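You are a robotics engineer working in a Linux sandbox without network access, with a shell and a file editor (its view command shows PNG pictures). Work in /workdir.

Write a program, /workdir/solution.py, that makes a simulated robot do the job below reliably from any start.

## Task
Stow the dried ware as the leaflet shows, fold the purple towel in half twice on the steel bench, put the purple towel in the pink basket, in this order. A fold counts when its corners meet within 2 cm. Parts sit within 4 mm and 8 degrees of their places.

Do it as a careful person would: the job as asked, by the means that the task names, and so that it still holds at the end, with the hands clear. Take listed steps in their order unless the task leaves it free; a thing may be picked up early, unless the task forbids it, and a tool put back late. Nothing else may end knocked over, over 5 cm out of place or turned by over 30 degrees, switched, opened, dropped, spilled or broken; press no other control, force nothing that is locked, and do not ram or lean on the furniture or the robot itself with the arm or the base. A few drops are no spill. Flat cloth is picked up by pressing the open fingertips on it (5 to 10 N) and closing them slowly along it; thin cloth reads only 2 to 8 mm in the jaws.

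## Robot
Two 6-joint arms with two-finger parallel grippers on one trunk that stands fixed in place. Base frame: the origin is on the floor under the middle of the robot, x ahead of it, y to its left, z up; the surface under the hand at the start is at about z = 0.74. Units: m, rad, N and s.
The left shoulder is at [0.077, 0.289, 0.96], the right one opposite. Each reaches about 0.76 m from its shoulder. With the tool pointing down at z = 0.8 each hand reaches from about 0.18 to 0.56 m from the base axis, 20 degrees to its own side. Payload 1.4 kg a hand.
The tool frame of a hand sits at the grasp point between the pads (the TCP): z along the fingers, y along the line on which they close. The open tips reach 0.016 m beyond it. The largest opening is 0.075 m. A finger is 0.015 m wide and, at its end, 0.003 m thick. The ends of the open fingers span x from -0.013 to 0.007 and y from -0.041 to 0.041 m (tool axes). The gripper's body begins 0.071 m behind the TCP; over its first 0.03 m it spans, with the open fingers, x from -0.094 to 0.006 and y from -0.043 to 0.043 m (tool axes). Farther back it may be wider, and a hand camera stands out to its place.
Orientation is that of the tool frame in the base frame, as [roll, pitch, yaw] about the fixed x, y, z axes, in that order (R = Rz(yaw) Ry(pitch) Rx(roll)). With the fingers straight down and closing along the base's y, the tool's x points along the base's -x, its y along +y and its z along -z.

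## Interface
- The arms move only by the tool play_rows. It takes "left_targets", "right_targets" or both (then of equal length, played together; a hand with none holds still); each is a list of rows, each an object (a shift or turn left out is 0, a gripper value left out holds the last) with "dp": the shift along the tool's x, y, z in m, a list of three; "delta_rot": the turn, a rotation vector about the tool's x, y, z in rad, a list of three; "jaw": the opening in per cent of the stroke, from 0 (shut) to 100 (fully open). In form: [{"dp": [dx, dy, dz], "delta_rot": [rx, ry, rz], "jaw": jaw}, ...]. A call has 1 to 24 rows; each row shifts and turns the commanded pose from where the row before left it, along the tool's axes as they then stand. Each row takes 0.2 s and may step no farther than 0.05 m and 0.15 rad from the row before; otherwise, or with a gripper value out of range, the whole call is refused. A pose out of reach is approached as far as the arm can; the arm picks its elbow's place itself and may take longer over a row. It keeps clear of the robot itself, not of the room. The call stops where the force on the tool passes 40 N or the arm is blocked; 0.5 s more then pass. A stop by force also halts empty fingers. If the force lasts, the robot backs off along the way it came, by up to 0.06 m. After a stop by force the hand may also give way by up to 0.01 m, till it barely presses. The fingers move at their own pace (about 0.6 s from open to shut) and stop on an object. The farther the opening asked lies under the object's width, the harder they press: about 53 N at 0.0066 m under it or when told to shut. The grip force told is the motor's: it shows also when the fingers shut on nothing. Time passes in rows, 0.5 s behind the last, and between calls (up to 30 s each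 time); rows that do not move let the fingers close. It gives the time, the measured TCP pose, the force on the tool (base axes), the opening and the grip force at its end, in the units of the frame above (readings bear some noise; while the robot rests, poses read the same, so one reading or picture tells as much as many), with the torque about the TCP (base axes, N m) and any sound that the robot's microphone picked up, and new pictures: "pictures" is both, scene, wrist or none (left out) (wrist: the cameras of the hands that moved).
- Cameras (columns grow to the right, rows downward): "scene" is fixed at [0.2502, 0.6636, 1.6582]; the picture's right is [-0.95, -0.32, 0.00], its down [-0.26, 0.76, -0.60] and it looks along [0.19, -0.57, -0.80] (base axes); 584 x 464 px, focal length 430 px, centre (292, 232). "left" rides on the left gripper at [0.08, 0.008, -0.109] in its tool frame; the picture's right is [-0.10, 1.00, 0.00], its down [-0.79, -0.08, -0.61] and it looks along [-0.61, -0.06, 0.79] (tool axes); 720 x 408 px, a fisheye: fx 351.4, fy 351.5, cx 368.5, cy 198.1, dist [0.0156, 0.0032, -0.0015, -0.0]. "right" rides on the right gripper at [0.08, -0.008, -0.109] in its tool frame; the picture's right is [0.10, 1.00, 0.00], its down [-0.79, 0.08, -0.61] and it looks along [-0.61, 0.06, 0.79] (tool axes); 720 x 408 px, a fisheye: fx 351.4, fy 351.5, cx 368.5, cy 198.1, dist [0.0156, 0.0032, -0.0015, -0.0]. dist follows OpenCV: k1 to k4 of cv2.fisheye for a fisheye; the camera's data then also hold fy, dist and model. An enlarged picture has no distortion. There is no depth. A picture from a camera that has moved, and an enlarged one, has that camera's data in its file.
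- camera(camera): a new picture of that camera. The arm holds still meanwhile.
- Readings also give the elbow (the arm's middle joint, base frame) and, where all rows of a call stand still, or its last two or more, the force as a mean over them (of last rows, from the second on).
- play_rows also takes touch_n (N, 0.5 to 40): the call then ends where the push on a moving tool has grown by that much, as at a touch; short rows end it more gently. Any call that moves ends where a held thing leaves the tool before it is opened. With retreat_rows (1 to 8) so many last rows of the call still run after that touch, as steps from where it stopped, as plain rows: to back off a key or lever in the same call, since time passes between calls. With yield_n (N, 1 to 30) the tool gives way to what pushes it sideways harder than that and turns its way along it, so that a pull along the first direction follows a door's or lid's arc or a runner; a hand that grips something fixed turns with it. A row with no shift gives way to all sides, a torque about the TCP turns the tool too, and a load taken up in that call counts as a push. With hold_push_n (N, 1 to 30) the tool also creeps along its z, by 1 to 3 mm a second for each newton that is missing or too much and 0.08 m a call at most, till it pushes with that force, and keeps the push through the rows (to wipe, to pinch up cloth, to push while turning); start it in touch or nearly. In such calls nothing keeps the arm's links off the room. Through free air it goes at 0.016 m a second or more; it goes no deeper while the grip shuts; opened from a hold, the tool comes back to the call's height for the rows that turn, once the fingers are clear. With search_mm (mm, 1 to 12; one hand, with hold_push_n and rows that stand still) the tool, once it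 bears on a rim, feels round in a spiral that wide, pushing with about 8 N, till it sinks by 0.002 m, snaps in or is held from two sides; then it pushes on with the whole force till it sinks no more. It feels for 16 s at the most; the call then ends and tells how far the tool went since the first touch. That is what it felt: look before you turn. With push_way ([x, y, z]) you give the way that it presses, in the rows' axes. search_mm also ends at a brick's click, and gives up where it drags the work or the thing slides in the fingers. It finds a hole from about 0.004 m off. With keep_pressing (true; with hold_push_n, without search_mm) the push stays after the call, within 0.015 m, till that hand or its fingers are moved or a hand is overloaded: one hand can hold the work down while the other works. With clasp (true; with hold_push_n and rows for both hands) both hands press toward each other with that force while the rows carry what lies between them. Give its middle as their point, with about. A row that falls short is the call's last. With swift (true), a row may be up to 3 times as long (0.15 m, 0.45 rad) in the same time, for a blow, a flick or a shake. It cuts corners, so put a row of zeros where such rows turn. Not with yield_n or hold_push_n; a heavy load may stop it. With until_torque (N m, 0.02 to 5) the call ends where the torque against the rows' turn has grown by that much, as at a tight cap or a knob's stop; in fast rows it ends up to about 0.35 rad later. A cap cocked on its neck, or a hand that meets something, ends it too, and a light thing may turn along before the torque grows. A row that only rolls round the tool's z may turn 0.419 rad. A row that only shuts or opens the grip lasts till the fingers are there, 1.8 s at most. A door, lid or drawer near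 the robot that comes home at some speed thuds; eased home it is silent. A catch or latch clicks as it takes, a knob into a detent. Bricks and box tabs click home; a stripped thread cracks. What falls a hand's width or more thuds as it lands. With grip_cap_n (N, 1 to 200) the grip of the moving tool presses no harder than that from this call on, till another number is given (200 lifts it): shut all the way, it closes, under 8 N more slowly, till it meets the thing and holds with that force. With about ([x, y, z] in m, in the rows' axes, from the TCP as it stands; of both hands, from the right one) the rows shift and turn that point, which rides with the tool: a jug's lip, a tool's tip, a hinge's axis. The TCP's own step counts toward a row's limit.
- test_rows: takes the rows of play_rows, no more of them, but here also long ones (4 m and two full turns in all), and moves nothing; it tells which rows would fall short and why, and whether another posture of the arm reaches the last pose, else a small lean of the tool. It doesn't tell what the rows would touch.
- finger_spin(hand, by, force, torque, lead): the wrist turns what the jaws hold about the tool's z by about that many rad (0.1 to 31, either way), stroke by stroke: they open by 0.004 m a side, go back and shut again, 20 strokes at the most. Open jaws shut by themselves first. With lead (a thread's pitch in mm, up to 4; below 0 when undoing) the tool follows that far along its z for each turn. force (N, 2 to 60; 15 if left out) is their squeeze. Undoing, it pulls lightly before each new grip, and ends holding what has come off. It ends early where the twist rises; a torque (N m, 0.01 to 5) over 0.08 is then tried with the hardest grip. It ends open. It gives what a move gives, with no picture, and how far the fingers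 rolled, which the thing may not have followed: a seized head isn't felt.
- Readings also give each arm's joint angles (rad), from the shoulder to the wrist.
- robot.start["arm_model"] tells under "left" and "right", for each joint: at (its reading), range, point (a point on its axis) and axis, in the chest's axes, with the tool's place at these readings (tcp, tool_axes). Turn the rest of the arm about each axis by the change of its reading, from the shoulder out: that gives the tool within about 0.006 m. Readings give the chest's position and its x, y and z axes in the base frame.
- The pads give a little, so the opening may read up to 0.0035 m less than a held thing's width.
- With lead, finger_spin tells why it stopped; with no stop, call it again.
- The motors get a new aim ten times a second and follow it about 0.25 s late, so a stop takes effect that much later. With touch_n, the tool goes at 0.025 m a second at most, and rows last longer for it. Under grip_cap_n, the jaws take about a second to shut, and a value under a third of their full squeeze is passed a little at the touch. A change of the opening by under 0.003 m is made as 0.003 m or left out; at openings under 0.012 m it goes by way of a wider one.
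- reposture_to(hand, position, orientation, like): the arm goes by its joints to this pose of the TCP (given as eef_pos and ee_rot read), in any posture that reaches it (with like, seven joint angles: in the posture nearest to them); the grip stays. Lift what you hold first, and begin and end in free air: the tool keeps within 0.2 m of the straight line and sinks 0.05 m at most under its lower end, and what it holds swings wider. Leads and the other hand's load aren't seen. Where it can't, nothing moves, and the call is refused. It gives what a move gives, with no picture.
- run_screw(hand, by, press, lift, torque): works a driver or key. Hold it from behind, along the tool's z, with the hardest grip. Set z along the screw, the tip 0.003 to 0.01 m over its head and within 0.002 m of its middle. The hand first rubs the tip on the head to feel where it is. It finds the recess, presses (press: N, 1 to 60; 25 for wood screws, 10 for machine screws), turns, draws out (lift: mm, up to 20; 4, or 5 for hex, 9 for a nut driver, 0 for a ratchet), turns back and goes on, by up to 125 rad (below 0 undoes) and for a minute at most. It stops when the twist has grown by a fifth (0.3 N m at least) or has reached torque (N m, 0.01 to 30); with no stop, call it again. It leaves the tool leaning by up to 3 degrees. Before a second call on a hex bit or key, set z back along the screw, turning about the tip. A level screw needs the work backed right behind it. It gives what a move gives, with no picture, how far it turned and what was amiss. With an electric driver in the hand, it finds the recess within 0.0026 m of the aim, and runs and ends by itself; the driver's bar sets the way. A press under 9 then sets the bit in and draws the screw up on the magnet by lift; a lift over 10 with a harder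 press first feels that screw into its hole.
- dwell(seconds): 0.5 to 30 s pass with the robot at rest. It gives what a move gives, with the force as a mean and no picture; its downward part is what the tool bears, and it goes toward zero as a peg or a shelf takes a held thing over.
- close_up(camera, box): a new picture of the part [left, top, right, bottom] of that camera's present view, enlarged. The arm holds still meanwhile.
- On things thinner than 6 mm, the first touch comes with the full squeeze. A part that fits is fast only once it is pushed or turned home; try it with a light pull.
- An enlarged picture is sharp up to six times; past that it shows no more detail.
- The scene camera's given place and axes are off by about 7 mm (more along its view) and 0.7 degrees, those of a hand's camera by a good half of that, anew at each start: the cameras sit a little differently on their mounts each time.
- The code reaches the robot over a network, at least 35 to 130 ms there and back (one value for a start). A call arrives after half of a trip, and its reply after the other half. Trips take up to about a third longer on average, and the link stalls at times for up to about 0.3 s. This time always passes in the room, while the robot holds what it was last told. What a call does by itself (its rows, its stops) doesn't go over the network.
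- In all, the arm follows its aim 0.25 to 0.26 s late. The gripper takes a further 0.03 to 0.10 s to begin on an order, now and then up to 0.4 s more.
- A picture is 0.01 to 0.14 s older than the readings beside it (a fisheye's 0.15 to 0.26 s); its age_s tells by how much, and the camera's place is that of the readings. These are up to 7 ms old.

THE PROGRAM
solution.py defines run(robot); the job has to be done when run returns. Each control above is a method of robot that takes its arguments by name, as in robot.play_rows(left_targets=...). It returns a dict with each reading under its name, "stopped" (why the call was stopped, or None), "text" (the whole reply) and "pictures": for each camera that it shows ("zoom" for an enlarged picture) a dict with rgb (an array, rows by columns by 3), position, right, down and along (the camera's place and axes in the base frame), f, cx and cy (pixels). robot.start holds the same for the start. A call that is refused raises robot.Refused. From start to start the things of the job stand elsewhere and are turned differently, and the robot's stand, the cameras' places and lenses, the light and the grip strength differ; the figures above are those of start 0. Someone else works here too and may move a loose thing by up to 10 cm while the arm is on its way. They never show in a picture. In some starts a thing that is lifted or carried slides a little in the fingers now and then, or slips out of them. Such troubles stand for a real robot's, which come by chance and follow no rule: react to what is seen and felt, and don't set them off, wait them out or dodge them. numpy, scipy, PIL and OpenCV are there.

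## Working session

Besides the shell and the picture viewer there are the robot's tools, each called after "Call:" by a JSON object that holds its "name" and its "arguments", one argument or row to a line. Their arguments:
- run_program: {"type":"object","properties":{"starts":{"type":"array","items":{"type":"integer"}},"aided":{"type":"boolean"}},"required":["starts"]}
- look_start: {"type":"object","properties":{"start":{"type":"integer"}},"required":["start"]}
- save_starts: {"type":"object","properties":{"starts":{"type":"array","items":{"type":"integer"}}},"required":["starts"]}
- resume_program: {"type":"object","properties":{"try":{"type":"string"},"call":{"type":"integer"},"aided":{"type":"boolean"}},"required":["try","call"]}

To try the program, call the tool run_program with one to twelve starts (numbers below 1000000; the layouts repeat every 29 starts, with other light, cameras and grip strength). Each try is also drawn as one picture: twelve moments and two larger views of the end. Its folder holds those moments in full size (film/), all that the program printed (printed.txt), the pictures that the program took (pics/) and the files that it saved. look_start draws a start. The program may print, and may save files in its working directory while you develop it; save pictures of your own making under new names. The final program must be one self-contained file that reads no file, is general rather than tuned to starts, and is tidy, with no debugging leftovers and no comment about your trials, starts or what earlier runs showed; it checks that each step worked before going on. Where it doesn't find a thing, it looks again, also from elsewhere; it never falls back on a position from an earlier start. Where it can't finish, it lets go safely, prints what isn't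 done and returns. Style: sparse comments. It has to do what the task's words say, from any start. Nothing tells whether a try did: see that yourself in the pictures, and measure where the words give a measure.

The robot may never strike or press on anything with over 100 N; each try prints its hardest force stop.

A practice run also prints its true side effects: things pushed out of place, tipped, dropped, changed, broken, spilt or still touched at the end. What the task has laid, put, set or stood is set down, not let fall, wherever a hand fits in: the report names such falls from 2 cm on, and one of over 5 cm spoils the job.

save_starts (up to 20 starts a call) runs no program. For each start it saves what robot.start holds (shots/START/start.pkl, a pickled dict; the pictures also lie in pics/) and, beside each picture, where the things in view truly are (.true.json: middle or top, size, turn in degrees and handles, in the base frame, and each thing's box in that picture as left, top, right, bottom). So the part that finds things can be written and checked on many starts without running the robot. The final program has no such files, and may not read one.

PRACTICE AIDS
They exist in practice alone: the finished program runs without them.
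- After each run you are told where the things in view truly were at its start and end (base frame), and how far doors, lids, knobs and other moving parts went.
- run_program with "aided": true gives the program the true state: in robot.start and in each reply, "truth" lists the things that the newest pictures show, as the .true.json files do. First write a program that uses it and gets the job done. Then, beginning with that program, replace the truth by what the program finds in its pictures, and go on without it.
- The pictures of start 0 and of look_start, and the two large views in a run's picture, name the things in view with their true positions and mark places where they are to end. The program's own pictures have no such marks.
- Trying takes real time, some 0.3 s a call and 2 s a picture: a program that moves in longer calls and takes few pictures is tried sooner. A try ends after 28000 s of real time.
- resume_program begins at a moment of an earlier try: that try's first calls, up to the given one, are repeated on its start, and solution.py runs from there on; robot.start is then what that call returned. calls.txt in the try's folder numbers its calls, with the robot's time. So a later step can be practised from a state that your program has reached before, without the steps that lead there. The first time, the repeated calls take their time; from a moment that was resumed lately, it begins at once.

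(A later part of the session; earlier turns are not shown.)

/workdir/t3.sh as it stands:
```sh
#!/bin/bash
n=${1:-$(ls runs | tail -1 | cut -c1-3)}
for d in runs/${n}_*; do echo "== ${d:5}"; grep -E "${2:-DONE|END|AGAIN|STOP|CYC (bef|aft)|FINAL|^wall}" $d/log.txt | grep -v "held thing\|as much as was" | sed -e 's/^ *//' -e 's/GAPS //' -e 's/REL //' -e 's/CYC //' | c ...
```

Call:
{"name": "run_program", "arguments": {
  "starts": [155,156,157,158,159,160,161,162,163,164,165,166],
  "aided": true
}}

```text
start 155: the program ran to its end; ended at 1082 s after 663 calls; force stops 0; side effects: none; picture: runs/087_start155/film.png
truly, at the start (base frame, m): ware stand middle [0.595, -0.181, 0.881], turned -90.0 degrees; large nesting basin middle [0.422, -0.632, 0.773], turned -90.0 degrees; small nesting basin middle [0.265, -0.495, 0.77], turned -90.0 degrees; blue-rimmed rice bowl middle [0.35, 0.21, 0.771], turned -90.0 degrees; blue-rimmed rice bowl middle [0.239, 0.311, 0.771], turned -90.0 degrees; blue-rimmed rice bowl middle [0.239, 0.109, 0.771], turned -90.0 degrees; blue-rimmed rice bowl middle [0.461, 0.311, 0.771], turned -90.0 degrees; blue-rimmed rice bowl middle [0.461, 0.109, 0.771], turned -90.0 degrees; blue-rimmed rice bowl middle [0.24, -0.668, 0.771], turned -90.0 degrees; short ladle middle [0.579, -0.57, 0.753], turned -90.0 degrees; short ladle middle [0.635, -0.61, 0.753], turned 90.0 degrees; short ladle middle [0.691, -0.57, 0.753], turned -90.0 degrees; purple towel middle [0.312, -0.188, 0.755], its own corners [[0.365, -0.228, 0.741], [0.337, -0.132, 0.741], [0.228, -0.096, 0.742], [0.27, -0.344, 0.745]], 45% lying open; steel bench top [0.57, -0.38, 0.74], turned -90.0 degrees; ware basket top [0.621, 0.184, 0.744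], turned -90.0 degrees; blue draining tray middle [0.35, -0.57, 0.745], turned -90.0 degrees
truly, at the end (base frame, m): ware stand middle [0.595, -0.181, 0.881], turned -90.0 degrees; large nesting basin middle [0.595, -0.056, 0.777], turned 7.0 degrees; small nesting basin middle [0.594, -0.057, 0.778], turned 29.0 degrees; blue-rimmed rice bowl middle [0.596, -0.055, 0.792], turned 159.0 degrees; blue-rimmed rice bowl middle [0.596, -0.055, 0.82], turned 115.0 degrees; blue-rimmed rice bowl middle [0.596, -0.055, 0.811], turned 70.0 degrees; blue-rimmed rice bowl middle [0.596, -0.055, 0.801], turned -156.0 degrees; blue-rimmed rice bowl middle [0.596, -0.055, 0.782], turned -21.0 degrees; blue-rimmed rice bowl middle [0.596, -0.055, 0.83], turned 70.0 degrees; short ladle middle [0.634, -0.193, 0.895], turned 0.0 degrees; short ladle middle [0.632, -0.273, 0.896], turned -1.0 degrees; short ladle middle [0.635, -0.354, 0.895], turned -6.0 degrees; purple towel middle [0.643, 0.177, 0.756], its own corners [[0.579, 0.247, 0.749], [0.571, 0.236, 0.759], [0.574, 0.236, 0.763], [0.594, 0.23, 0.749]], 26% lying open; steel bench top [0.57, -0.38, 0.74], turned -90.0 degrees; ware basket top [0.62, 0.184, 0.744], turned -90.0 degrees; blue draining tray middle [0.349, 0.2, 0.745], turned -89.0 degrees
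Done: the ware is stowed, and the towel lies folded in the basket.

start 156: the program ran to its end; ended at 1043 s after 649 calls; force stops 0; side effects: none; picture: runs/087_start156/film.png
truly, at the start (base frame, m): ware stand middle [0.645, -0.13, 0.881], turned -90.0 degrees; large nesting basin middle [0.472, -0.582, 0.773], turned -90.0 degrees; small nesting basin middle [0.315, -0.445, 0.77], turned -90.0 degrees; blue-rimmed rice bowl middle [0.4, 0.26, 0.771], turned -90.0 degrees; blue-rimmed rice bowl middle [0.289, 0.361, 0.771], turned -90.0 degrees; blue-rimmed rice bowl middle [0.289, 0.159, 0.771], turned -90.0 degrees; blue-rimmed rice bowl middle [0.511, 0.361, 0.771], turned -90.0 degrees; blue-rimmed rice bowl middle [0.511, 0.159, 0.771], turned -90.0 degrees; blue-rimmed rice bowl middle [0.29, -0.618, 0.771], turned -90.0 degrees; short ladle middle [0.629, -0.519, 0.753], turned -90.0 degrees; short ladle middle [0.685, -0.56, 0.753], turned 90.0 degrees; short ladle middle [0.741, -0.519, 0.753], turned -90.0 degrees; purple towel middle [0.362, -0.137, 0.755], its own corners [[0.415, -0.177, 0.741], [0.387, -0.081, 0.741], [0.278, -0.046, 0.742], [0.32, -0.294, 0.745]], 45% lying open; steel bench top [0.62, -0.33, 0.74], turned -90.0 degrees; ware basket top [0.674, 0.225, 0.744], turned -89.0 degrees; blue draining tray middle [0.4, -0.52, 0.745], turned -90.0 degrees
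truly, at the end (base frame, m): ware stand middle [0.645, -0.13, 0.881], turned -90.0 degrees; large nesting basin middle [0.645, -0.006, 0.777], turned 2.0 degrees; small nesting basin middle [0.645, -0.006, 0.778], turned 27.0 degrees; blue-rimmed rice bowl middle [0.644, -0.007, 0.782], turned -101.0 degrees; blue-rimmed rice bowl middle [0.644, -0.007, 0.811], turned 147.0 degrees; blue-rimmed rice bowl middle [0.644, -0.007, 0.801], turned 57.0 degrees; blue-rimmed rice bowl middle [0.644, -0.007, 0.792], turned -101.0 degrees; blue-rimmed rice bowl middle [0.644, -0.007, 0.82], turned -10.0 degrees; blue-rimmed rice bowl middle [0.644, -0.007, 0.83], turned 125.0 degrees; short ladle middle [0.686, -0.143, 0.895], turned -1.0 degrees; short ladle middle [0.684, -0.223, 0.895], turned 3.0 degrees; short ladle middle [0.684, -0.303, 0.895], turned 3.0 degrees; purple towel middle [0.685, 0.233, 0.753], its own corners [[0.615, 0.293, 0.748], [0.616, 0.294, 0.751], [0.62, 0.295, 0.763], [0.618, 0.29, 0.745]], 26% lying open; steel bench top [0.62, -0.33, 0.74], turned -90.0 degrees; ware basket top [0.673, 0.225, 0.744], turned -89.0 degrees; blue draining tray middle [0.4, 0.259, 0.745], turned -90.0 degrees
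Done: the ware is stowed, and the towel lies folded in the basket.

start 157: the program ran to its end; ended at 973 s after 597 calls; force stops 0; side effects: none; picture: runs/087_start157/film.png
truly, at the start (base frame, m): ware stand middle [0.645, -0.13, 0.881], turned -90.0 degrees; large nesting basin middle [0.472, -0.582, 0.773], turned -90.0 degrees; small nesting basin middle [0.315, -0.445, 0.77], turned -90.0 degrees; blue-rimmed rice bowl middle [0.394, 0.26, 0.771], turned -90.0 degrees; blue-rimmed rice bowl middle [0.282, 0.361, 0.771], turned -90.0 degrees; blue-rimmed rice bowl middle [0.283, 0.159, 0.771], turned -90.0 degrees; blue-rimmed rice bowl middle [0.504, 0.362, 0.771], turned -90.0 degrees; blue-rimmed rice bowl middle [0.505, 0.16, 0.771], turned -90.0 degrees; blue-rimmed rice bowl middle [0.29, -0.618, 0.771], turned -90.0 degrees; short ladle middle [0.629, -0.519, 0.753], turned -90.0 degrees; short ladle middle [0.685, -0.56, 0.753], turned 90.0 degrees; short ladle middle [0.741, -0.519, 0.753], turned -90.0 degrees; purple towel middle [0.362, -0.137, 0.755], its own corners [[0.415, -0.177, 0.741], [0.387, -0.081, 0.741], [0.278, -0.046, 0.742], [0.32, -0.294, 0.745]], 45% lying open; steel bench top [0.62, -0.33, 0.74], turned -90.0 degrees; ware basket top [0.671, 0.234, 0.744], turned -90.0 degrees; blue draining tray middle [0.4, -0.52, 0.745], turned -90.0 degrees
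truly, at the end (base frame, m): ware stand middle [0.645, -0.13, 0.881], turned -90.0 degrees; large nesting basin middle [0.645, -0.007, 0.777], turned 21.0 degrees; small nesting basin middle [0.644, -0.006, 0.778], turned 23.0 degrees; blue-rimmed rice bowl middle [0.646, -0.007, 0.792], turned 158.0 degrees; blue-rimmed rice bowl middle [0.646, -0.007, 0.821], turned 134.0 degrees; blue-rimmed rice bowl middle [0.646, -0.007, 0.811], turned 69.0 degrees; blue-rimmed rice bowl middle [0.646, -0.007, 0.801], turned -133.0 degrees; blue-rimmed rice bowl middle [0.646, -0.007, 0.782], turned -22.0 degrees; blue-rimmed rice bowl middle [0.646, -0.007, 0.831], turned 89.0 degrees; short ladle middle [0.685, -0.143, 0.895], turned 1.0 degrees; short ladle middle [0.684, -0.222, 0.895], turned 4.0 degrees; short ladle middle [0.688, -0.303, 0.895], turned -3.0 degrees; purple towel middle [0.683, 0.255, 0.754], its own corners [[0.614, 0.304, 0.748], [0.611, 0.299, 0.75], [0.617, 0.306, 0.753], [0.617, 0.302, 0.745]], 26% lying open; steel bench top [0.62, -0.33, 0.74], turned -90.0 degrees; ware basket top [0.67, 0.234, 0.744], turned -90.0 degrees; blue draining tray middle [0.394, 0.258, 0.745], turned -90.0 degrees
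Done: the ware is stowed, and the towel lies folded in the basket.

start 158: the program ran to its end; ended at 990 s after 618 calls; force stops 0; side effects: none; picture: runs/087_start158/film.png
truly, at the start (base frame, m): ware stand middle [0.645, -0.131, 0.881], turned -90.0 degrees; large nesting basin middle [0.472, -0.582, 0.773], turned -90.0 degrees; small nesting basin middle [0.315, -0.445, 0.77], turned -90.0 degrees; blue-rimmed rice bowl middle [0.4, 0.26, 0.771], turned -90.0 degrees; blue-rimmed rice bowl middle [0.289, 0.361, 0.771], turned -90.0 degrees; blue-rimmed rice bowl middle [0.289, 0.159, 0.771], turned -90.0 degrees; blue-rimmed rice bowl middle [0.511, 0.361, 0.771], turned -90.0 degrees; blue-rimmed rice bowl middle [0.511, 0.159, 0.771], turned -90.0 degrees; blue-rimmed rice bowl middle [0.29, -0.618, 0.771], turned -90.0 degrees; short ladle middle [0.629, -0.52, 0.753], turned -90.0 degrees; short ladle middle [0.685, -0.56, 0.753], turned 90.0 degrees; short ladle middle [0.741, -0.52, 0.753], turned -90.0 degrees; purple towel middle [0.362, -0.138, 0.755], its own corners [[0.415, -0.178, 0.741], [0.387, -0.082, 0.741], [0.278, -0.046, 0.742], [0.32, -0.294, 0.745]], 45% lying open; steel bench top [0.62, -0.33, 0.74], turned -90.0 degrees; ware basket top [0.678, 0.228, 0.744], turned -93.0 degrees; blue draining tray middle [0.4, 0.26, 0.745], turned -90.0 degrees
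truly, at the end (base frame, m): ware stand middle [0.645, -0.131, 0.881], turned -90.0 degrees; large nesting basin middle [0.645, -0.006, 0.777], turned 2.0 degrees; small nesting basin middle [0.646, -0.006, 0.778], turned 24.0 degrees; blue-rimmed rice bowl middle [0.645, -0.004, 0.792], turned -89.0 degrees; blue-rimmed rice bowl middle [0.645, -0.004, 0.82], turned 159.0 degrees; blue-rimmed rice bowl middle [0.645, -0.004, 0.811], turned 24.0 degrees; blue-rimmed rice bowl middle [0.645, -0.004, 0.801], turned -134.0 degrees; blue-rimmed rice bowl middle [0.645, -0.004, 0.782], turned -134.0 degrees; blue-rimmed rice bowl middle [0.645, -0.004, 0.83], turned -1.0 degrees; short ladle middle [0.688, -0.143, 0.895], turned 0.0 degrees; short ladle middle [0.685, -0.223, 0.895], turned 1.0 degrees; short ladle middle [0.686, -0.303, 0.895], turned -4.0 degrees; purple towel middle [0.699, 0.239, 0.755], its own corners [[0.63, 0.294, 0.748], [0.63, 0.295, 0.752], [0.638, 0.3, 0.755], [0.632, 0.294, 0.745]], 25% lying open; steel bench top [0.62, -0.33, 0.74], turned -90.0 degrees; ware basket top [0.677, 0.228, 0.744], turned -93.0 degrees; blue draining tray middle [0.4, 0.256, 0.745], turned -90.0 degrees
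Done: the ware is stowed, and the towel lies folded in the basket.

start 159: the program ran to its end; ended at 1186 s after 671 calls; force stops 0; side effects: none; picture: runs/087_start159/film.png
truly, at the start (base frame, m): ware stand middle [0.595, -0.181, 0.881], turned -90.0 degrees; large nesting basin middle [0.422, -0.632, 0.773], turned -90.0 degrees; small nesting basin middle [0.265, -0.495, 0.77], turned -90.0 degrees; blue-rimmed rice bowl middle [0.35, 0.21, 0.771], turned -90.0 degrees; blue-rimmed rice bowl middle [0.239, 0.311, 0.771], turned -90.0 degrees; blue-rimmed rice bowl middle [0.239, 0.109, 0.771], turned -90.0 degrees; blue-rimmed rice bowl middle [0.461, 0.311, 0.771], turned -90.0 degrees; blue-rimmed rice bowl middle [0.461, 0.109, 0.771], turned -90.0 degrees; blue-rimmed rice bowl middle [0.24, -0.668, 0.771], turned -90.0 degrees; short ladle middle [0.589, -0.576, 0.753], turned -88.0 degrees; short ladle middle [0.646, -0.615, 0.753], turned 92.0 degrees; short ladle middle [0.701, -0.573, 0.753], turned -88.0 degrees; purple towel middle [0.312, -0.188, 0.755], its own corners [[0.365, -0.228, 0.741], [0.337, -0.132, 0.741], [0.228, -0.096, 0.742], [0.27, -0.344, 0.745]], 45% lying open; steel bench top [0.57, -0.38, 0.74], turned -90.0 degrees; ware basket top [0.622, 0.177, 0.744], turned -90.0 degrees; blue draining tray middle [0.35, -0.57, 0.745], turned -90.0 degrees
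truly, at the end (base frame, m): ware stand middle [0.595, -0.181, 0.881], turned -90.0 degrees; large nesting basin middle [0.595, -0.056, 0.777], turned -3.0 degrees; small nesting basin middle [0.595, -0.056, 0.778], turned 24.0 degrees; blue-rimmed rice bowl middle [0.594, -0.057, 0.792], turned 156.0 degrees; blue-rimmed rice bowl middle [0.594, -0.057, 0.82], turned 112.0 degrees; blue-rimmed rice bowl middle [0.594, -0.057, 0.811], turned 44.0 degrees; blue-rimmed rice bowl middle [0.594, -0.057, 0.801], turned -159.0 degrees; blue-rimmed rice bowl middle [0.594, -0.057, 0.782], turned -114.0 degrees; blue-rimmed rice bowl middle [0.594, -0.057, 0.83], turned 67.0 degrees; short ladle middle [0.632, -0.193, 0.896], turned 2.0 degrees; short ladle middle [0.633, -0.273, 0.895], turned 1.0 degrees; short ladle middle [0.634, -0.354, 0.895], turned 1.0 degrees; purple towel middle [0.625, 0.191, 0.753], its own corners [[0.552, 0.243, 0.748], [0.554, 0.243, 0.753], [0.558, 0.244, 0.757], [0.561, 0.241, 0.745]], 25% lying open; steel bench top [0.57, -0.38, 0.74], turned -90.0 degrees; ware basket top [0.622, 0.177, 0.744], turned -90.0 degrees; blue draining tray middle [0.351, 0.205, 0.745], turned -90.0 degrees
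Done: the ware is stowed, and the towel lies folded in the basket.

start 160: the program ran to its end; ended at 1094 s after 657 calls; force stops 0; side effects: none; picture: runs/087_start160/film.png
truly, at the start (base frame, m): ware stand middle [0.595, -0.081, 0.881], turned -90.0 degrees; large nesting basin middle [0.422, -0.532, 0.773], turned -90.0 degrees; small nesting basin middle [0.265, -0.395, 0.77], turned -90.0 degrees; blue-rimmed rice bowl middle [0.35, 0.31, 0.771], turned -90.0 degrees; blue-rimmed rice bowl middle [0.239, 0.411, 0.771], turned -90.0 degrees; blue-rimmed rice bowl middle [0.239, 0.209, 0.771], turned -90.0 degrees; blue-rimmed rice bowl middle [0.461, 0.411, 0.771], turned -90.0 degrees; blue-rimmed rice bowl middle [0.461, 0.209, 0.771], turned -90.0 degrees; blue-rimmed rice bowl middle [0.24, -0.568, 0.771], turned -90.0 degrees; short ladle middle [0.579, -0.47, 0.753], turned -90.0 degrees; short ladle middle [0.635, -0.51, 0.753], turned 90.0 degrees; short ladle middle [0.691, -0.47, 0.753], turned -90.0 degrees; purple towel middle [0.312, -0.088, 0.755], its own corners [[0.365, -0.128, 0.741], [0.337, -0.032, 0.741], [0.228, 0.004, 0.742], [0.27, -0.244, 0.745]], 45% lying open; steel bench top [0.57, -0.28, 0.74], turned -90.0 degrees; ware basket top [0.625, 0.272, 0.744], turned -89.0 degrees; blue draining tray middle [0.35, -0.47, 0.745], turned -90.0 degrees
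truly, at the end (base frame, m): ware stand middle [0.595, -0.08, 0.881], turned -90.0 degrees; large nesting basin middle [0.595, 0.045, 0.777], turned 24.0 degrees; small nesting basin middle [0.595, 0.045, 0.778], turned 29.0 degrees; blue-rimmed rice bowl middle [0.594, 0.042, 0.792], turned 179.0 degrees; blue-rimmed rice bowl middle [0.594, 0.042, 0.82], turned 156.0 degrees; blue-rimmed rice bowl middle [0.594, 0.042, 0.811], turned 67.0 degrees; blue-rimmed rice bowl middle [0.594, 0.042, 0.801], turned -113.0 degrees; blue-rimmed rice bowl middle [0.595, 0.042, 0.782], turned -46.0 degrees; blue-rimmed rice bowl middle [0.594, 0.042, 0.83], turned -46.0 degrees; short ladle middle [0.637, -0.093, 0.895], turned 0.0 degrees; short ladle middle [0.637, -0.174, 0.895], turned 4.0 degrees; short ladle middle [0.635, -0.253, 0.895], turned 3.0 degrees; purple towel middle [0.634, 0.288, 0.755], its own corners [[0.563, 0.338, 0.748], [0.564, 0.337, 0.753], [0.568, 0.339, 0.756], [0.572, 0.337, 0.745]], 25% lying open; steel bench top [0.57, -0.28, 0.74], turned -90.0 degrees; ware basket top [0.624, 0.272, 0.744], turned -89.0 degrees; blue draining tray middle [0.35, 0.309, 0.745], turned -90.0 degrees
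Done: the ware is stowed, and the towel lies folded in the basket.

start 161: the program ran to its end; ended at 968 s after 601 calls; force stops 0; side effects: none; picture: runs/087_start161/film.png
truly, at the start (base frame, m): ware stand middle [0.595, -0.181, 0.881], turned -90.0 degrees; large nesting basin middle [0.422, -0.632, 0.773], turned -90.0 degrees; small nesting basin middle [0.265, -0.495, 0.77], turned -90.0 degrees; blue-rimmed rice bowl middle [0.35, 0.21, 0.771], turned -90.0 degrees; blue-rimmed rice bowl middle [0.239, 0.311, 0.771], turned -90.0 degrees; blue-rimmed rice bowl middle [0.239, 0.109, 0.771], turned -90.0 degrees; blue-rimmed rice bowl middle [0.461, 0.311, 0.771], turned -90.0 degrees; blue-rimmed rice bowl middle [0.461, 0.109, 0.771], turned -90.0 degrees; blue-rimmed rice bowl middle [0.24, -0.668, 0.771], turned -90.0 degrees; short ladle middle [0.579, -0.57, 0.753], turned -90.0 degrees; short ladle middle [0.635, -0.61, 0.753], turned 90.0 degrees; short ladle middle [0.691, -0.57, 0.753], turned -90.0 degrees; purple towel middle [0.312, -0.188, 0.755], its own corners [[0.365, -0.228, 0.741], [0.337, -0.132, 0.741], [0.228, -0.096, 0.742], [0.27, -0.344, 0.745]], 45% lying open; steel bench top [0.57, -0.38, 0.74], turned -90.0 degrees; ware basket top [0.638, 0.169, 0.744], turned -88.0 degrees; blue draining tray middle [0.35, 0.21, 0.745], turned -90.0 degrees
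truly, at the end (base frame, m): ware stand middle [0.595, -0.181, 0.881], turned -90.0 degrees; large nesting basin middle [0.595, -0.056, 0.777], turned 1.0 degrees; small nesting basin middle [0.595, -0.056, 0.778], turned 24.0 degrees; blue-rimmed rice bowl middle [0.593, -0.058, 0.792], turned 158.0 degrees; blue-rimmed rice bowl middle [0.593, -0.058, 0.82], turned 137.0 degrees; blue-rimmed rice bowl middle [0.593, -0.058, 0.811], turned 24.0 degrees; blue-rimmed rice bowl middle [0.593, -0.058, 0.801], turned -134.0 degrees; blue-rimmed rice bowl middle [0.593, -0.058, 0.782], turned -134.0 degrees; blue-rimmed rice bowl middle [0.593, -0.058, 0.83], turned 69.0 degrees; short ladle middle [0.633, -0.193, 0.896], turned 1.0 degrees; short ladle middle [0.636, -0.273, 0.895], turned 1.0 degrees; short ladle middle [0.636, -0.354, 0.895], turned -2.0 degrees; purple towel middle [0.651, 0.177, 0.754], its own corners [[0.581, 0.229, 0.748], [0.575, 0.221, 0.75], [0.58, 0.224, 0.753], [0.584, 0.225, 0.745]], 26% lying open; steel bench top [0.57, -0.38, 0.74], turned -90.0 degrees; ware basket top [0.638, 0.169, 0.744], turned -88.0 degrees; blue draining tray middle [0.35, 0.208, 0.745], turned -90.0 degrees
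Done: the ware is stowed, and the towel lies folded in the basket.

start 162: the program ran to its end; ended at 1046 s after 623 calls; force stops 0; side effects: none; picture: runs/087_start162/film.png
truly, at the start (base frame, m): ware stand middle [0.595, -0.08, 0.881], turned -90.0 degrees; large nesting basin middle [0.422, -0.532, 0.773], turned -90.0 degrees; small nesting basin middle [0.265, -0.395, 0.77], turned -90.0 degrees; blue-rimmed rice bowl middle [0.35, 0.31, 0.771], turned -90.0 degrees; blue-rimmed rice bowl middle [0.239, 0.411, 0.771], turned -90.0 degrees; blue-rimmed rice bowl middle [0.239, 0.209, 0.771], turned -90.0 degrees; blue-rimmed rice bowl middle [0.461, 0.411, 0.771], turned -90.0 degrees; blue-rimmed rice bowl middle [0.461, 0.209, 0.771], turned -90.0 degrees; blue-rimmed rice bowl middle [0.24, -0.568, 0.771], turned -90.0 degrees; short ladle middle [0.579, -0.47, 0.753], turned -90.0 degrees; short ladle middle [0.635, -0.51, 0.753], turned 90.0 degrees; short ladle middle [0.691, -0.469, 0.753], turned -90.0 degrees; purple towel middle [0.312, -0.087, 0.755], its own corners [[0.365, -0.127, 0.741], [0.337, -0.032, 0.741], [0.228, 0.004, 0.742], [0.27, -0.244, 0.745]], 45% lying open; steel bench top [0.57, -0.28, 0.74], turned -90.0 degrees; ware basket top [0.621, 0.284, 0.744], turned -90.0 degrees; blue draining tray middle [0.35, -0.47, 0.745], turned -90.0 degrees
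truly, at the end (base frame, m): ware stand middle [0.595, -0.08, 0.881], turned -90.0 degrees; large nesting basin middle [0.594, 0.044, 0.777], turned 25.0 degrees; small nesting basin middle [0.595, 0.043, 0.778], turned 25.0 degrees; blue-rimmed rice bowl middle [0.596, 0.045, 0.792], turned 179.0 degrees; blue-rimmed rice bowl middle [0.596, 0.045, 0.82], turned 135.0 degrees; blue-rimmed rice bowl middle [0.596, 0.045, 0.811], turned 44.0 degrees; blue-rimmed rice bowl middle [0.596, 0.045, 0.801], turned -113.0 degrees; blue-rimmed rice bowl middle [0.596, 0.045, 0.782], turned -46.0 degrees; blue-rimmed rice bowl middle [0.596, 0.045, 0.83], turned 112.0 degrees; short ladle middle [0.636, -0.093, 0.895], turned 1.0 degrees; short ladle middle [0.635, -0.173, 0.895], turned 1.0 degrees; short ladle middle [0.636, -0.253, 0.895], turned -4.0 degrees; purple towel middle [0.636, 0.295, 0.754], its own corners [[0.571, 0.351, 0.748], [0.562, 0.344, 0.752], [0.567, 0.347, 0.754], [0.575, 0.351, 0.745]], 26% lying open; steel bench top [0.57, -0.28, 0.74], turned -90.0 degrees; ware basket top [0.621, 0.284, 0.744], turned -90.0 degrees; blue draining tray middle [0.351, 0.301, 0.745], turned -90.0 degrees
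Done: the ware is stowed, and the towel lies folded in the basket.

start 163: the program ran to its end; ended at 1070 s after 664 calls; force stops 0; side effects: none; picture: runs/087_start163/film.png
truly, at the start (base frame, m): ware stand middle [0.595, -0.181, 0.881], turned -90.0 degrees; large nesting basin middle [0.422, -0.632, 0.773], turned -90.0 degrees; small nesting basin middle [0.265, -0.495, 0.77], turned -90.0 degrees; blue-rimmed rice bowl middle [0.35, 0.21, 0.771], turned -90.0 degrees; blue-rimmed rice bowl middle [0.239, 0.311, 0.771], turned -90.0 degrees; blue-rimmed rice bowl middle [0.239, 0.109, 0.771], turned -90.0 degrees; blue-rimmed rice bowl middle [0.461, 0.311, 0.771], turned -90.0 degrees; blue-rimmed rice bowl middle [0.461, 0.109, 0.771], turned -90.0 degrees; blue-rimmed rice bowl middle [0.24, -0.668, 0.771], turned -90.0 degrees; short ladle middle [0.588, -0.565, 0.753], turned -88.0 degrees; short ladle middle [0.645, -0.603, 0.753], turned 92.0 degrees; short ladle middle [0.7, -0.56, 0.753], turned -88.0 degrees; purple towel middle [0.312, -0.188, 0.755], its own corners [[0.365, -0.228, 0.741], [0.337, -0.132, 0.741], [0.228, -0.096, 0.742], [0.27, -0.344, 0.745]], 45% lying open; steel bench top [0.57, -0.38, 0.74], turned -90.0 degrees; ware basket top [0.629, 0.174, 0.744], turned -92.0 degrees; blue draining tray middle [0.35, -0.57, 0.745], turned -90.0 degrees
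truly, at the end (base frame, m): ware stand middle [0.595, -0.181, 0.881], turned -90.0 degrees; large nesting basin middle [0.594, -0.056, 0.777], turned 0.0 degrees; small nesting basin middle [0.594, -0.055, 0.778], turned 24.0 degrees; blue-rimmed rice bowl middle [0.595, -0.056, 0.793], turned -91.0 degrees; blue-rimmed rice bowl middle [0.595, -0.056, 0.812], turned 111.0 degrees; blue-rimmed rice bowl middle [0.595, -0.056, 0.803], turned 43.0 degrees; blue-rimmed rice bowl middle [0.595, -0.056, 0.833], turned -128.0 degrees; blue-rimmed rice bowl middle [0.595, -0.056, 0.782], turned -133.0 degrees; blue-rimmed rice bowl middle [0.595, -0.056, 0.824], turned 74.0 degrees; short ladle middle [0.637, -0.192, 0.895], turned 2.0 degrees; short ladle middle [0.636, -0.273, 0.895], turned 0.0 degrees; short ladle middle [0.632, -0.353, 0.896], turned -1.0 degrees; purple towel middle [0.644, 0.189, 0.755], its own corners [[0.576, 0.237, 0.748], [0.573, 0.24, 0.751], [0.576, 0.242, 0.758], [0.585, 0.239, 0.745]], 25% lying open; steel bench top [0.57, -0.38, 0.74], turned -90.0 degrees; ware basket top [0.629, 0.174, 0.744], turned -92.0 degrees; blue draining tray middle [0.35, 0.209, 0.745], turned -90.0 degrees
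Done: the ware is stowed, and the towel lies folded in the basket.

start 164: the program ran to its end; ended at 1214 s after 723 calls; force stops 0; side effects: none; picture: runs/087_start164/film.png
truly, at the start (base frame, m): ware stand middle [0.595, -0.08, 0.881], turned -90.0 degrees; large nesting basin middle [0.422, -0.532, 0.773], turned -90.0 degrees; small nesting basin middle [0.265, -0.395, 0.77], turned -90.0 degrees; blue-rimmed rice bowl middle [0.35, 0.31, 0.771], turned -90.0 degrees; blue-rimmed rice bowl middle [0.239, 0.411, 0.771], turned -90.0 degrees; blue-rimmed rice bowl middle [0.239, 0.209, 0.771], turned -90.0 degrees; blue-rimmed rice bowl middle [0.461, 0.411, 0.771], turned -90.0 degrees; blue-rimmed rice bowl middle [0.461, 0.209, 0.771], turned -90.0 degrees; blue-rimmed rice bowl middle [0.24, -0.568, 0.771], turned -90.0 degrees; short ladle middle [0.587, -0.472, 0.753], turned -92.0 degrees; short ladle middle [0.641, -0.514, 0.753], turned 88.0 degrees; short ladle middle [0.699, -0.476, 0.753], turned -92.0 degrees; purple towel middle [0.312, -0.087, 0.755], its own corners [[0.365, -0.127, 0.741], [0.337, -0.032, 0.741], [0.228, 0.004, 0.742], [0.27, -0.244, 0.745]], 45% lying open; steel bench top [0.57, -0.28, 0.74], turned -90.0 degrees; ware basket top [0.621, 0.284, 0.744], turned -90.0 degrees; blue draining tray middle [0.35, -0.47, 0.745], turned -90.0 degrees
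truly, at the end (base frame, m): ware stand middle [0.595, -0.08, 0.881], turned -90.0 degrees; large nesting basin middle [0.595, 0.045, 0.777], turned 21.0 degrees; small nesting basin middle [0.595, 0.044, 0.778], turned 47.0 degrees; blue-rimmed rice bowl middle [0.595, 0.044, 0.792], turned -179.0 degrees; blue-rimmed rice bowl middle [0.595, 0.044, 0.82], turned 136.0 degrees; blue-rimmed rice bowl middle [0.595, 0.044, 0.811], turned 69.0 degrees; blue-rimmed rice bowl middle [0.595, 0.044, 0.801], turned -112.0 degrees; blue-rimmed rice bowl middle [0.595, 0.044, 0.782], turned -44.0 degrees; blue-rimmed rice bowl middle [0.595, 0.044, 0.83], turned 114.0 degrees; short ladle middle [0.635, -0.092, 0.895], turned 3.0 degrees; short ladle middle [0.637, -0.173, 0.895], turned 4.0 degrees; short ladle middle [0.633, -0.253, 0.895], turned 3.0 degrees; purple towel middle [0.63, 0.294, 0.754], its own corners [[0.556, 0.348, 0.748], [0.559, 0.342, 0.752], [0.562, 0.342, 0.755], [0.567, 0.348, 0.745]], 26% lying open; steel bench top [0.57, -0.28, 0.74], turned -90.0 degrees; ware basket top [0.621, 0.284, 0.744], turned -90.0 degrees; blue draining tray middle [0.351, 0.302, 0.745], turned -90.0 degrees
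Done: the ware is stowed, and the towel lies folded in the basket.

start 165: the program ran to its end; ended at 955 s after 587 calls; force stops 0; side effects: none; picture: runs/087_start165/film.png
truly, at the start (base frame, m): ware stand middle [0.595, -0.18, 0.881], turned -90.0 degrees; large nesting basin middle [0.422, -0.632, 0.773], turned -90.0 degrees; small nesting basin middle [0.265, -0.495, 0.77], turned -90.0 degrees; blue-rimmed rice bowl middle [0.35, 0.21, 0.771], turned -90.0 degrees; blue-rimmed rice bowl middle [0.239, 0.311, 0.771], turned -90.0 degrees; blue-rimmed rice bowl middle [0.239, 0.109, 0.771], turned -90.0 degrees; blue-rimmed rice bowl middle [0.461, 0.311, 0.771], turned -90.0 degrees; blue-rimmed rice bowl middle [0.461, 0.109, 0.771], turned -90.0 degrees; blue-rimmed rice bowl middle [0.24, -0.668, 0.771], turned -90.0 degrees; short ladle middle [0.579, -0.57, 0.753], turned -90.0 degrees; short ladle middle [0.635, -0.61, 0.753], turned 90.0 degrees; short ladle middle [0.691, -0.569, 0.753], turned -90.0 degrees; purple towel middle [0.312, -0.187, 0.755], its own corners [[0.365, -0.227, 0.741], [0.337, -0.132, 0.741], [0.228, -0.096, 0.742], [0.27, -0.344, 0.745]], 45% lying open; steel bench top [0.57, -0.38, 0.74], turned -90.0 degrees; ware basket top [0.621, 0.184, 0.744], turned -90.0 degrees; blue draining tray middle [0.35, 0.21, 0.745], turned -90.0 degrees
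truly, at the end (base frame, m): ware stand middle [0.595, -0.18, 0.881], turned -90.0 degrees; large nesting basin middle [0.595, -0.056, 0.777], turned -1.0 degrees; small nesting basin middle [0.594, -0.055, 0.778], turned 25.0 degrees; blue-rimmed rice bowl middle [0.595, -0.056, 0.792], turned 158.0 degrees; blue-rimmed rice bowl middle [0.595, -0.057, 0.82], turned 113.0 degrees; blue-rimmed rice bowl middle [0.595, -0.057, 0.811], turned 46.0 degrees; blue-rimmed rice bowl middle [0.595, -0.057, 0.801], turned -157.0 degrees; blue-rimmed rice bowl middle [0.595, -0.056, 0.783], turned -22.0 degrees; blue-rimmed rice bowl middle [0.595, -0.057, 0.83], turned 69.0 degrees; short ladle middle [0.634, -0.193, 0.895], turned 4.0 degrees; short ladle middle [0.635, -0.273, 0.895], turned 1.0 degrees; short ladle middle [0.635, -0.353, 0.895], turned -2.0 degrees; purple towel middle [0.631, 0.196, 0.753], its own corners [[0.564, 0.251, 0.748], [0.565, 0.255, 0.752], [0.566, 0.255, 0.756], [0.574, 0.253, 0.745]], 26% lying open; steel bench top [0.57, -0.38, 0.74], turned -90.0 degrees; ware basket top [0.621, 0.184, 0.744], turned -90.0 degrees; blue draining tray middle [0.351, 0.203, 0.745], turned -90.0 degrees
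Done: the ware is stowed, and the towel lies folded in the basket.

start 166: the program ran to its end; ended at 1106 s after 669 calls; force stops 0; side effects: none; picture: runs/087_start166/film.png
truly, at the start (base frame, m): ware stand middle [0.645, -0.13, 0.881], turned -90.0 degrees; large nesting basin middle [0.472, -0.582, 0.773], turned -90.0 degrees; small nesting basin middle [0.315, -0.445, 0.77], turned -90.0 degrees; blue-rimmed rice bowl middle [0.4, 0.26, 0.771], turned -90.0 degrees; blue-rimmed rice bowl middle [0.289, 0.361, 0.771], turned -90.0 degrees; blue-rimmed rice bowl middle [0.289, 0.159, 0.771], turned -90.0 degrees; blue-rimmed rice bowl middle [0.511, 0.361, 0.771], turned -90.0 degrees; blue-rimmed rice bowl middle [0.511, 0.159, 0.771], turned -90.0 degrees; blue-rimmed rice bowl middle [0.29, -0.618, 0.771], turned -90.0 degrees; short ladle middle [0.629, -0.519, 0.753], turned -90.0 degrees; short ladle middle [0.685, -0.56, 0.753], turned 90.0 degrees; short ladle middle [0.741, -0.519, 0.753], turned -90.0 degrees; purple towel middle [0.362, -0.137, 0.755], its own corners [[0.415, -0.177, 0.741], [0.387, -0.081, 0.741], [0.278, -0.046, 0.742], [0.32, -0.294, 0.745]], 45% lying open; steel bench top [0.62, -0.33, 0.74], turned -90.0 degrees; ware basket top [0.671, 0.234, 0.744], turned -90.0 degrees; blue draining tray middle [0.4, 0.26, 0.745], turned -90.0 degrees
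truly, at the end (base frame, m): ware stand middle [0.645, -0.13, 0.881], turned -90.0 degrees; large nesting basin middle [0.645, -0.006, 0.777], turned 1.0 degrees; small nesting basin middle [0.645, -0.007, 0.778], turned 25.0 degrees; blue-rimmed rice bowl middle [0.644, -0.005, 0.792], turned -109.0 degrees; blue-rimmed rice bowl middle [0.644, -0.005, 0.822], turned 136.0 degrees; blue-rimmed rice bowl middle [0.644, -0.005, 0.812], turned 136.0 degrees; blue-rimmed rice bowl middle [0.644, -0.005, 0.802], turned -131.0 degrees; blue-rimmed rice bowl middle [0.644, -0.005, 0.782], turned -18.0 degrees; blue-rimmed rice bowl middle [0.644, -0.005, 0.831], turned 69.0 degrees; short ladle middle [0.685, -0.143, 0.895], turned 5.0 degrees; short ladle middle [0.685, -0.303, 0.895], turned 4.0 degrees; short ladle middle [0.683, -0.223, 0.895], turned 3.0 degrees; purple towel middle [0.69, 0.251, 0.755], its own corners [[0.627, 0.303, 0.748], [0.62, 0.304, 0.752], [0.622, 0.306, 0.761], [0.629, 0.301, 0.745]], 25% lying open; steel bench top [0.62, -0.33, 0.74], turned -90.0 degrees; ware basket top [0.671, 0.235, 0.744], turned -90.0 degrees; blue draining tray middle [0.4, 0.252, 0.745], turned -89.0 degrees
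Done: the ware is stowed, and the towel lies folded in the basket.
```

```bash
cd /workdir && cat > score.py <<'EOF'
"judges runs from the printed truth (pasted reply not needed): uses result files in the run folder"
import sys,glob,os
print(os.listdir(sorted(glob.glob('runs/%s_*'%sys.argv[1]))[0]))
EOF
python3 score.py 087; ./t3.sh 087 "AGAIN|END|CYC (bef|aft|on)|nudge |GAPS AD" 150
```

```text
['log.txt', 'film', 'calls.txt', 'solution.py', 'tape.pkl', 'room2.ck', 'room3.ck', 'printed.txt', 'shots.pkl', 'pics', 'film.png']
== 087_start155
nudge right [0.34 0.94 0.  ] 28.0
nudge right [0.98 0.17 0.  ] 28.0
nudge right [-0.98 -0.17 -0.  ] 28.0
nudge left [ 0.44 -0.9   0.  ] 37.0
nudge left [-0.83  0.55 -0.  ] 28.0
AGAIN too much cloth is in the fingers
AD(0 1 4) BC(-1 -2 3)
AD(-1 1 4) BC(-1 -4 10)
before B(-15 5 8) C(-13 1 12) D(0 -15 -15) top 31 MAX 34
AGAIN not all layers are in the fingers
before B(-14 5 8) C(-13 2 11) D(1 -15 -15) top 31 MAX 34
after  B(-11 5 13) C(-11 1 17) D(-16 -17 -3) top 32 MAX 28
on     B(-13 10 -1) C(-11 6 1) D(-17 -13 -1) top 32 MAX 23 [3.8 0.9 7.7]
aft pat B(-11 8 10) C(-11 5 14) D(-17 -15 0) top 32 MAX 26
on     B(-13 9 6) C(-12 5 11) D(-18 -12 0) top 32 MAX 22 [4.8 0.1 9.7]
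aft pat B(-11 8 10) C(-11 5 14) D(-17 -15 0) top 32 MAX 26
== 087_start156
nudge left [-0.3   0.95 -0.  ] 40.0
nudge right [-0.98 -0.21 -0.  ] 28.0
nudge right [0.76 0.66 0.  ] 40.0
nudge left [-0.97  0.24 -0.  ] 34.0
nudge right [-0.89 -0.45 -0.  ] 34.0
AD(-1 -3 7) BC(-4 -12 12)
AD(-1 -3 7) BC(-5 -8 16)
before B(-3 5 6) C(-5 -4 18) D(-4 -3 -5) top 37 MAX 23
after  B(-0 -1 4) C(-1 -8 19) D(-2 -3 -3) top 33 MAX 23
on     B(-0 -2 2) C(1 -6 4) D(-3 -4 0) top 32 MAX 7 [ 4.6 -1.5  3.4]
aft pat B(1 -2 4) C(1 -7 15) D(-2 -4 -3) top 33 MAX 18
on     B(-0 -1 2) C(3 -5 3) D(-3 -3 -1) top 32 MAX 7 [ 4.6 -0.4  6.4]
aft pat B(1 -1 3) C(2 -5 15) D(-3 -3 -3) top 33 MAX 19
== 087_start157
nudge right [-0.54 -0.84 -0.  ] 28.0
nudge left [ 0.53 -0.85  0.  ] 40.0
nudge left [-0.88  0.47 -0.  ] 28.0
AD(-1 -2 8) BC(1 0 5)
AD(-1 -2 8) BC(3 -4 13)
before B(-7 6 7) C(-3 0 8) D(-1 -1 -4) top 32 MAX 14
after  B(-5 3 5) C(1 -4 8) D(-1 -2 -3) top 32 MAX 11
on     B(-6 2 1) C(-0 -4 2) D(-1 -2 -1) top 30 MAX 9 [ 6.7 -1.   6.1]
aft pat B(-5 2 3) C(1 -4 5) D(-2 -3 -3) top 32 MAX 9
on     B(-6 3 1) C(-0 -3 5) D(-2 -3 -3) top 29 MAX 9 [ 7.8 -1.   7.9]
aft pat B(-5 3 2) C(2 -3 5) D(-2 -3 -3) top 32 MAX 10
== 087_start158
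nudge left [-0.88  0.47 -0.  ] 28.0
nudge right [-0.9  -0.44 -0.  ] 28.0
nudge left [-0.53  0.85 -0.  ] 43.0
nudge left [-0.53  0.85 -0.  ] 43.0
AD(-2 -5 7) BC(3 -1 3)
AD(-2 -5 7) BC(3 -4 8)
before B(-2 4 7) C(3 -1 9) D(2 0 -4) top 34 MAX 13
after  B(2 1 5) C(6 -7 9) D(0 -1 -3) top 35 MAX 15
on     B(1 1 1) C(6 -7 3) D(0 -1 -1) top 31 MAX 10 [ 4.7 -1.8  6.7]
aft pat B(2 1 4) C(6 -7 7) D(0 -1 -3) top 34 MAX 13
on     B(1 0 3) C(7 -8 4) D(0 -1 -2) top 31 MAX 11 [5.9 1.  8.2]
aft pat B(1 0 4) C(7 -8 7) D(0 -2 -3) top 34 MAX 13
== 087_start159
nudge left [-0.82  0.57 -0.  ] 28.0
nudge left [ 0.43 -0.9   0.  ] 37.0
nudge left [-0.82  0.57 -0.  ] 28.0
nudge right [0.35 0.94 0.  ] 28.0
AGAIN it does not go on the peg
AGAIN too much cloth is in the fingers
AD(1 3 5) BC(0 -1 3)
AD(1 3 5) BC(0 -3 7)
before B(-2 0 6) C(-1 -5 10) D(-3 -11 -5) top 33 MAX 16
after  B(0 -3 5) C(1 -7 8) D(-1 -10 -3) top 30 MAX 12
on     B(-1 -3 3) C(0 -7 4) D(-1 -9 -4) top 28 MAX 10 [ 5.1 -1.4  7.9]
aft pat B(0 -2 5) C(1 -6 7) D(-1 -9 -3) top 28 MAX 11
on     B(-1 -3 6) C(-1 -7 8) D(-1 -9 -4) top 28 MAX 12 [2.7 0.9 6.8]
aft pat B(0 -2 5) C(1 -6 9) D(-2 -9 -3) top 28 MAX 13
== 087_start160
nudge left [ 0.9  -0.43  0.  ] 28.0
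nudge left [-0.76  0.65 -0.  ] 28.0
nudge left [-0.76  0.65 -0.  ] 28.0
nudge left [ 0.57 -0.82  0.  ] 28.0
nudge left [ 0.34 -0.94  0.  ] 31.0
AD(-1 2 9) BC(-2 -1 6)
AD(-1 2 9) BC(-3 -1 13)
AD(-1 3 9) BC(-1 -1 6)
before B(-8 1 8) C(-8 -4 14) D(-3 -10 -5) top 34 MAX 21
after  B(-1 -3 9) C(1 -7 17) D(-1 -10 -2) top 39 MAX 19
on     B(-3 -2 1) C(-1 -5 2) D(-0 -9 0) top 35 MAX 9 [4.2 0.2 4.3]
aft pat B(-1 -1 5) C(1 -5 8) D(-1 -9 -3) top 39 MAX 12
on     B(-4 -1 4) C(-3 -4 6) D(-1 -9 -3) top 34 MAX 11 [ 6.1 -0.9  7.4]
aft pat B(-1 -1 5) C(1 -5 8) D(-1 -9 -3) top 37 MAX 12
== 087_start161
nudge left [ 0.45 -0.89  0.  ] 40.0
nudge left [-0.95  0.32 -0.  ] 28.0
nudge right [0.35 0.93 0.  ] 28.0
nudge left [-1.    0.06 -0.  ] 40.0
AGAIN the rack is not seen
AD(2 2 9) BC(0 -1 5)
AD(2 2 9) BC(0 -2 6)
before B(-11 8 7) C(-8 4 11) D(-5 -2 -4) top 34 MAX 16
after  B(-10 6 6) C(-7 2 8) D(-5 -3 -3) top 33 MAX 14
on     B(-10 5 0) C(-6 0 2) D(-4 -3 0) top 29 MAX 11 [ 5.7 -0.3  6.6]
aft pat B(-9 6 2) C(-6 1 5) D(-4 -3 -3) top 32 MAX 11
on     B(-8 6 1) C(-5 1 2) D(-4 -3 -1) top 30 MAX 10 [4.5 0.  7.6]
aft pat B(-8 6 2) C(-5 1 5) D(-4 -3 -3) top 33 MAX 11
== 087_start162
nudge left [-0.9   0.44 -0.  ] 28.0
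nudge right [-0.84 -0.55 -0.  ] 28.0
nudge left [-0.9   0.44 -0.  ] 28.0
AGAIN it is not where it was
AD(-3 2 3) BC(1 -3 1)
AD(-3 1 3) BC(2 -3 1)
before B(-9 10 10) C(-7 4 12) D(-2 -3 -5) top 39 MAX 21
after  B(-8 8 7) C(-5 3 8) D(0 -3 -3) top 33 MAX 17
on     B(-9 9 -1) C(-5 4 2) D(0 -3 -1) top 30 MAX 15 [4.4 0.6 5.4]
aft pat B(-8 9 4) C(-5 4 6) D(-1 -3 -3) top 33 MAX 16
on     B(-8 8 3) C(-5 3 5) D(0 -4 -3) top 29 MAX 16 [ 3.6 -0.5  5.6]
aft pat B(-7 9 4) C(-4 4 6) D(0 -4 -3) top 31 MAX 16
== 087_start163
nudge left [ 0.84 -0.55  0.  ] 34.0
nudge left [-0.45  0.89 -0.  ] 37.0
nudge right [0.35 0.93 0.  ] 31.0
nudge right [-0.93  0.36 -0.  ] 28.0
AD(3 3 10) BC(-1 -3 10)
AD(3 3 10) BC(-1 -4 10)
before B(-1 4 4) C(0 -1 14) D(-1 -9 -6) top 35 MAX 22
after  B(2 3 3) C(5 0 10) D(2 -9 -3) top 36 MAX 16
on     B(2 3 0) C(5 -1 2) D(2 -9 0) top 32 MAX 12 [ 4.6 -0.1  5.7]
aft pat B(3 3 2) C(5 0 9) D(2 -9 -3) top 35 MAX 15
on     B(2 3 3) C(5 0 5) D(2 -9 0) top 32 MAX 12 [ 5.  -0.7  7.9]
aft pat B(3 3 3) C(5 0 10) D(2 -9 -3) top 35 MAX 16
== 087_start164
nudge right [-0.66 -0.75 -0.  ] 28.0
nudge right [ 0.98 -0.2   0.  ] 40.0
nudge left [-0.98  0.19 -0.  ] 28.0
nudge left [-0.95 -0.32 -0.  ] 28.0
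nudge right [0.2  0.98 0.  ] 43.0
nudge left [-0.98  0.2  -0.  ] 28.0
nudge right [-0.84 -0.55 -0.  ] 28.0
AGAIN the rack is not seen
AGAIN too much cloth is in the fingers
AGAIN too much cloth is in the fingers
AD(1 3 7) BC(-7 0 18)
before B(-9 2 4) C(-10 -2 10) D(-1 -10 -5) top 32 MAX 19
after  B(-6 -3 5) C(-6 -6 10) D(1 -11 -3) top 35 MAX 16
on     B(-7 -2 2) C(-7 -5 3) D(1 -11 0) top 31 MAX 12 [3.8 1.1 6.4]
aft pat B(-6 -2 4) C(-6 -5 7) D(0 -11 -3) top 34 MAX 13
on     B(-6 -2 3) C(-7 -6 6) D(0 -10 -4) top 29 MAX 13 [ 4.6 -0.5  7. ]
aft pat B(-6 -3 4) C(-6 -6 7) D(0 -11 -3) top 33 MAX 13
== 087_start165
nudge left [ 0.44 -0.9   0.  ] 37.0
nudge left [-0.83  0.56 -0.  ] 28.0
AD(1 1 9) BC(-3 1 6)
AD(2 1 9) BC(-3 0 11)
before B(2 3 6) C(2 0 12) D(-1 -10 -5) top 38 MAX 20
after  B(4 0 4) C(4 -2 7) D(1 -9 -3) top 29 MAX 13
on     B(4 0 3) C(5 -4 9) D(1 -8 -3) top 29 MAX 13 [ 5.2 -0.7  6.2]
aft pat B(4 -1 4) C(4 -2 7) D(1 -10 -3) top 29 MAX 13
on     B(4 -1 4) C(4 -8 16) D(2 -9 -4) top 29 MAX 20 [5.4 0.4 6.7]
aft pat B(4 -1 4) C(4 -2 8) D(2 -10 -3) top 28 MAX 14
== 087_start166
nudge right [ 1.   -0.05  0.  ] 43.0
nudge right [-0.89 -0.46 -0.  ] 28.0
nudge left [-0.89  0.45 -0.  ] 34.0
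AD(2 -1 9) BC(-7 -5 14)
AD(2 -2 9) BC(-4 -4 12)
before B(-1 6 6) C(-1 -1 15) D(-1 -3 -4) top 39 MAX 19
after  B(2 6 4) C(2 2 14) D(-2 -3 -3) top 33 MAX 18
on     B(1 7 0) C(3 4 2) D(-2 -2 -1) top 32 MAX 10 [7.4 1.3 7.6]
aft pat B(2 7 3) C(3 4 12) D(-1 -2 -3) top 33 MAX 17
on     B(1 7 6) C(3 4 10) D(-1 -2 -1) top 32 MAX 13 [ 5.1 -0.5  6.9]
aft pat B(1 7 4) C(3 5 13) D(-2 -2 -3) top 33 MAX 18
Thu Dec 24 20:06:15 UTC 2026
```

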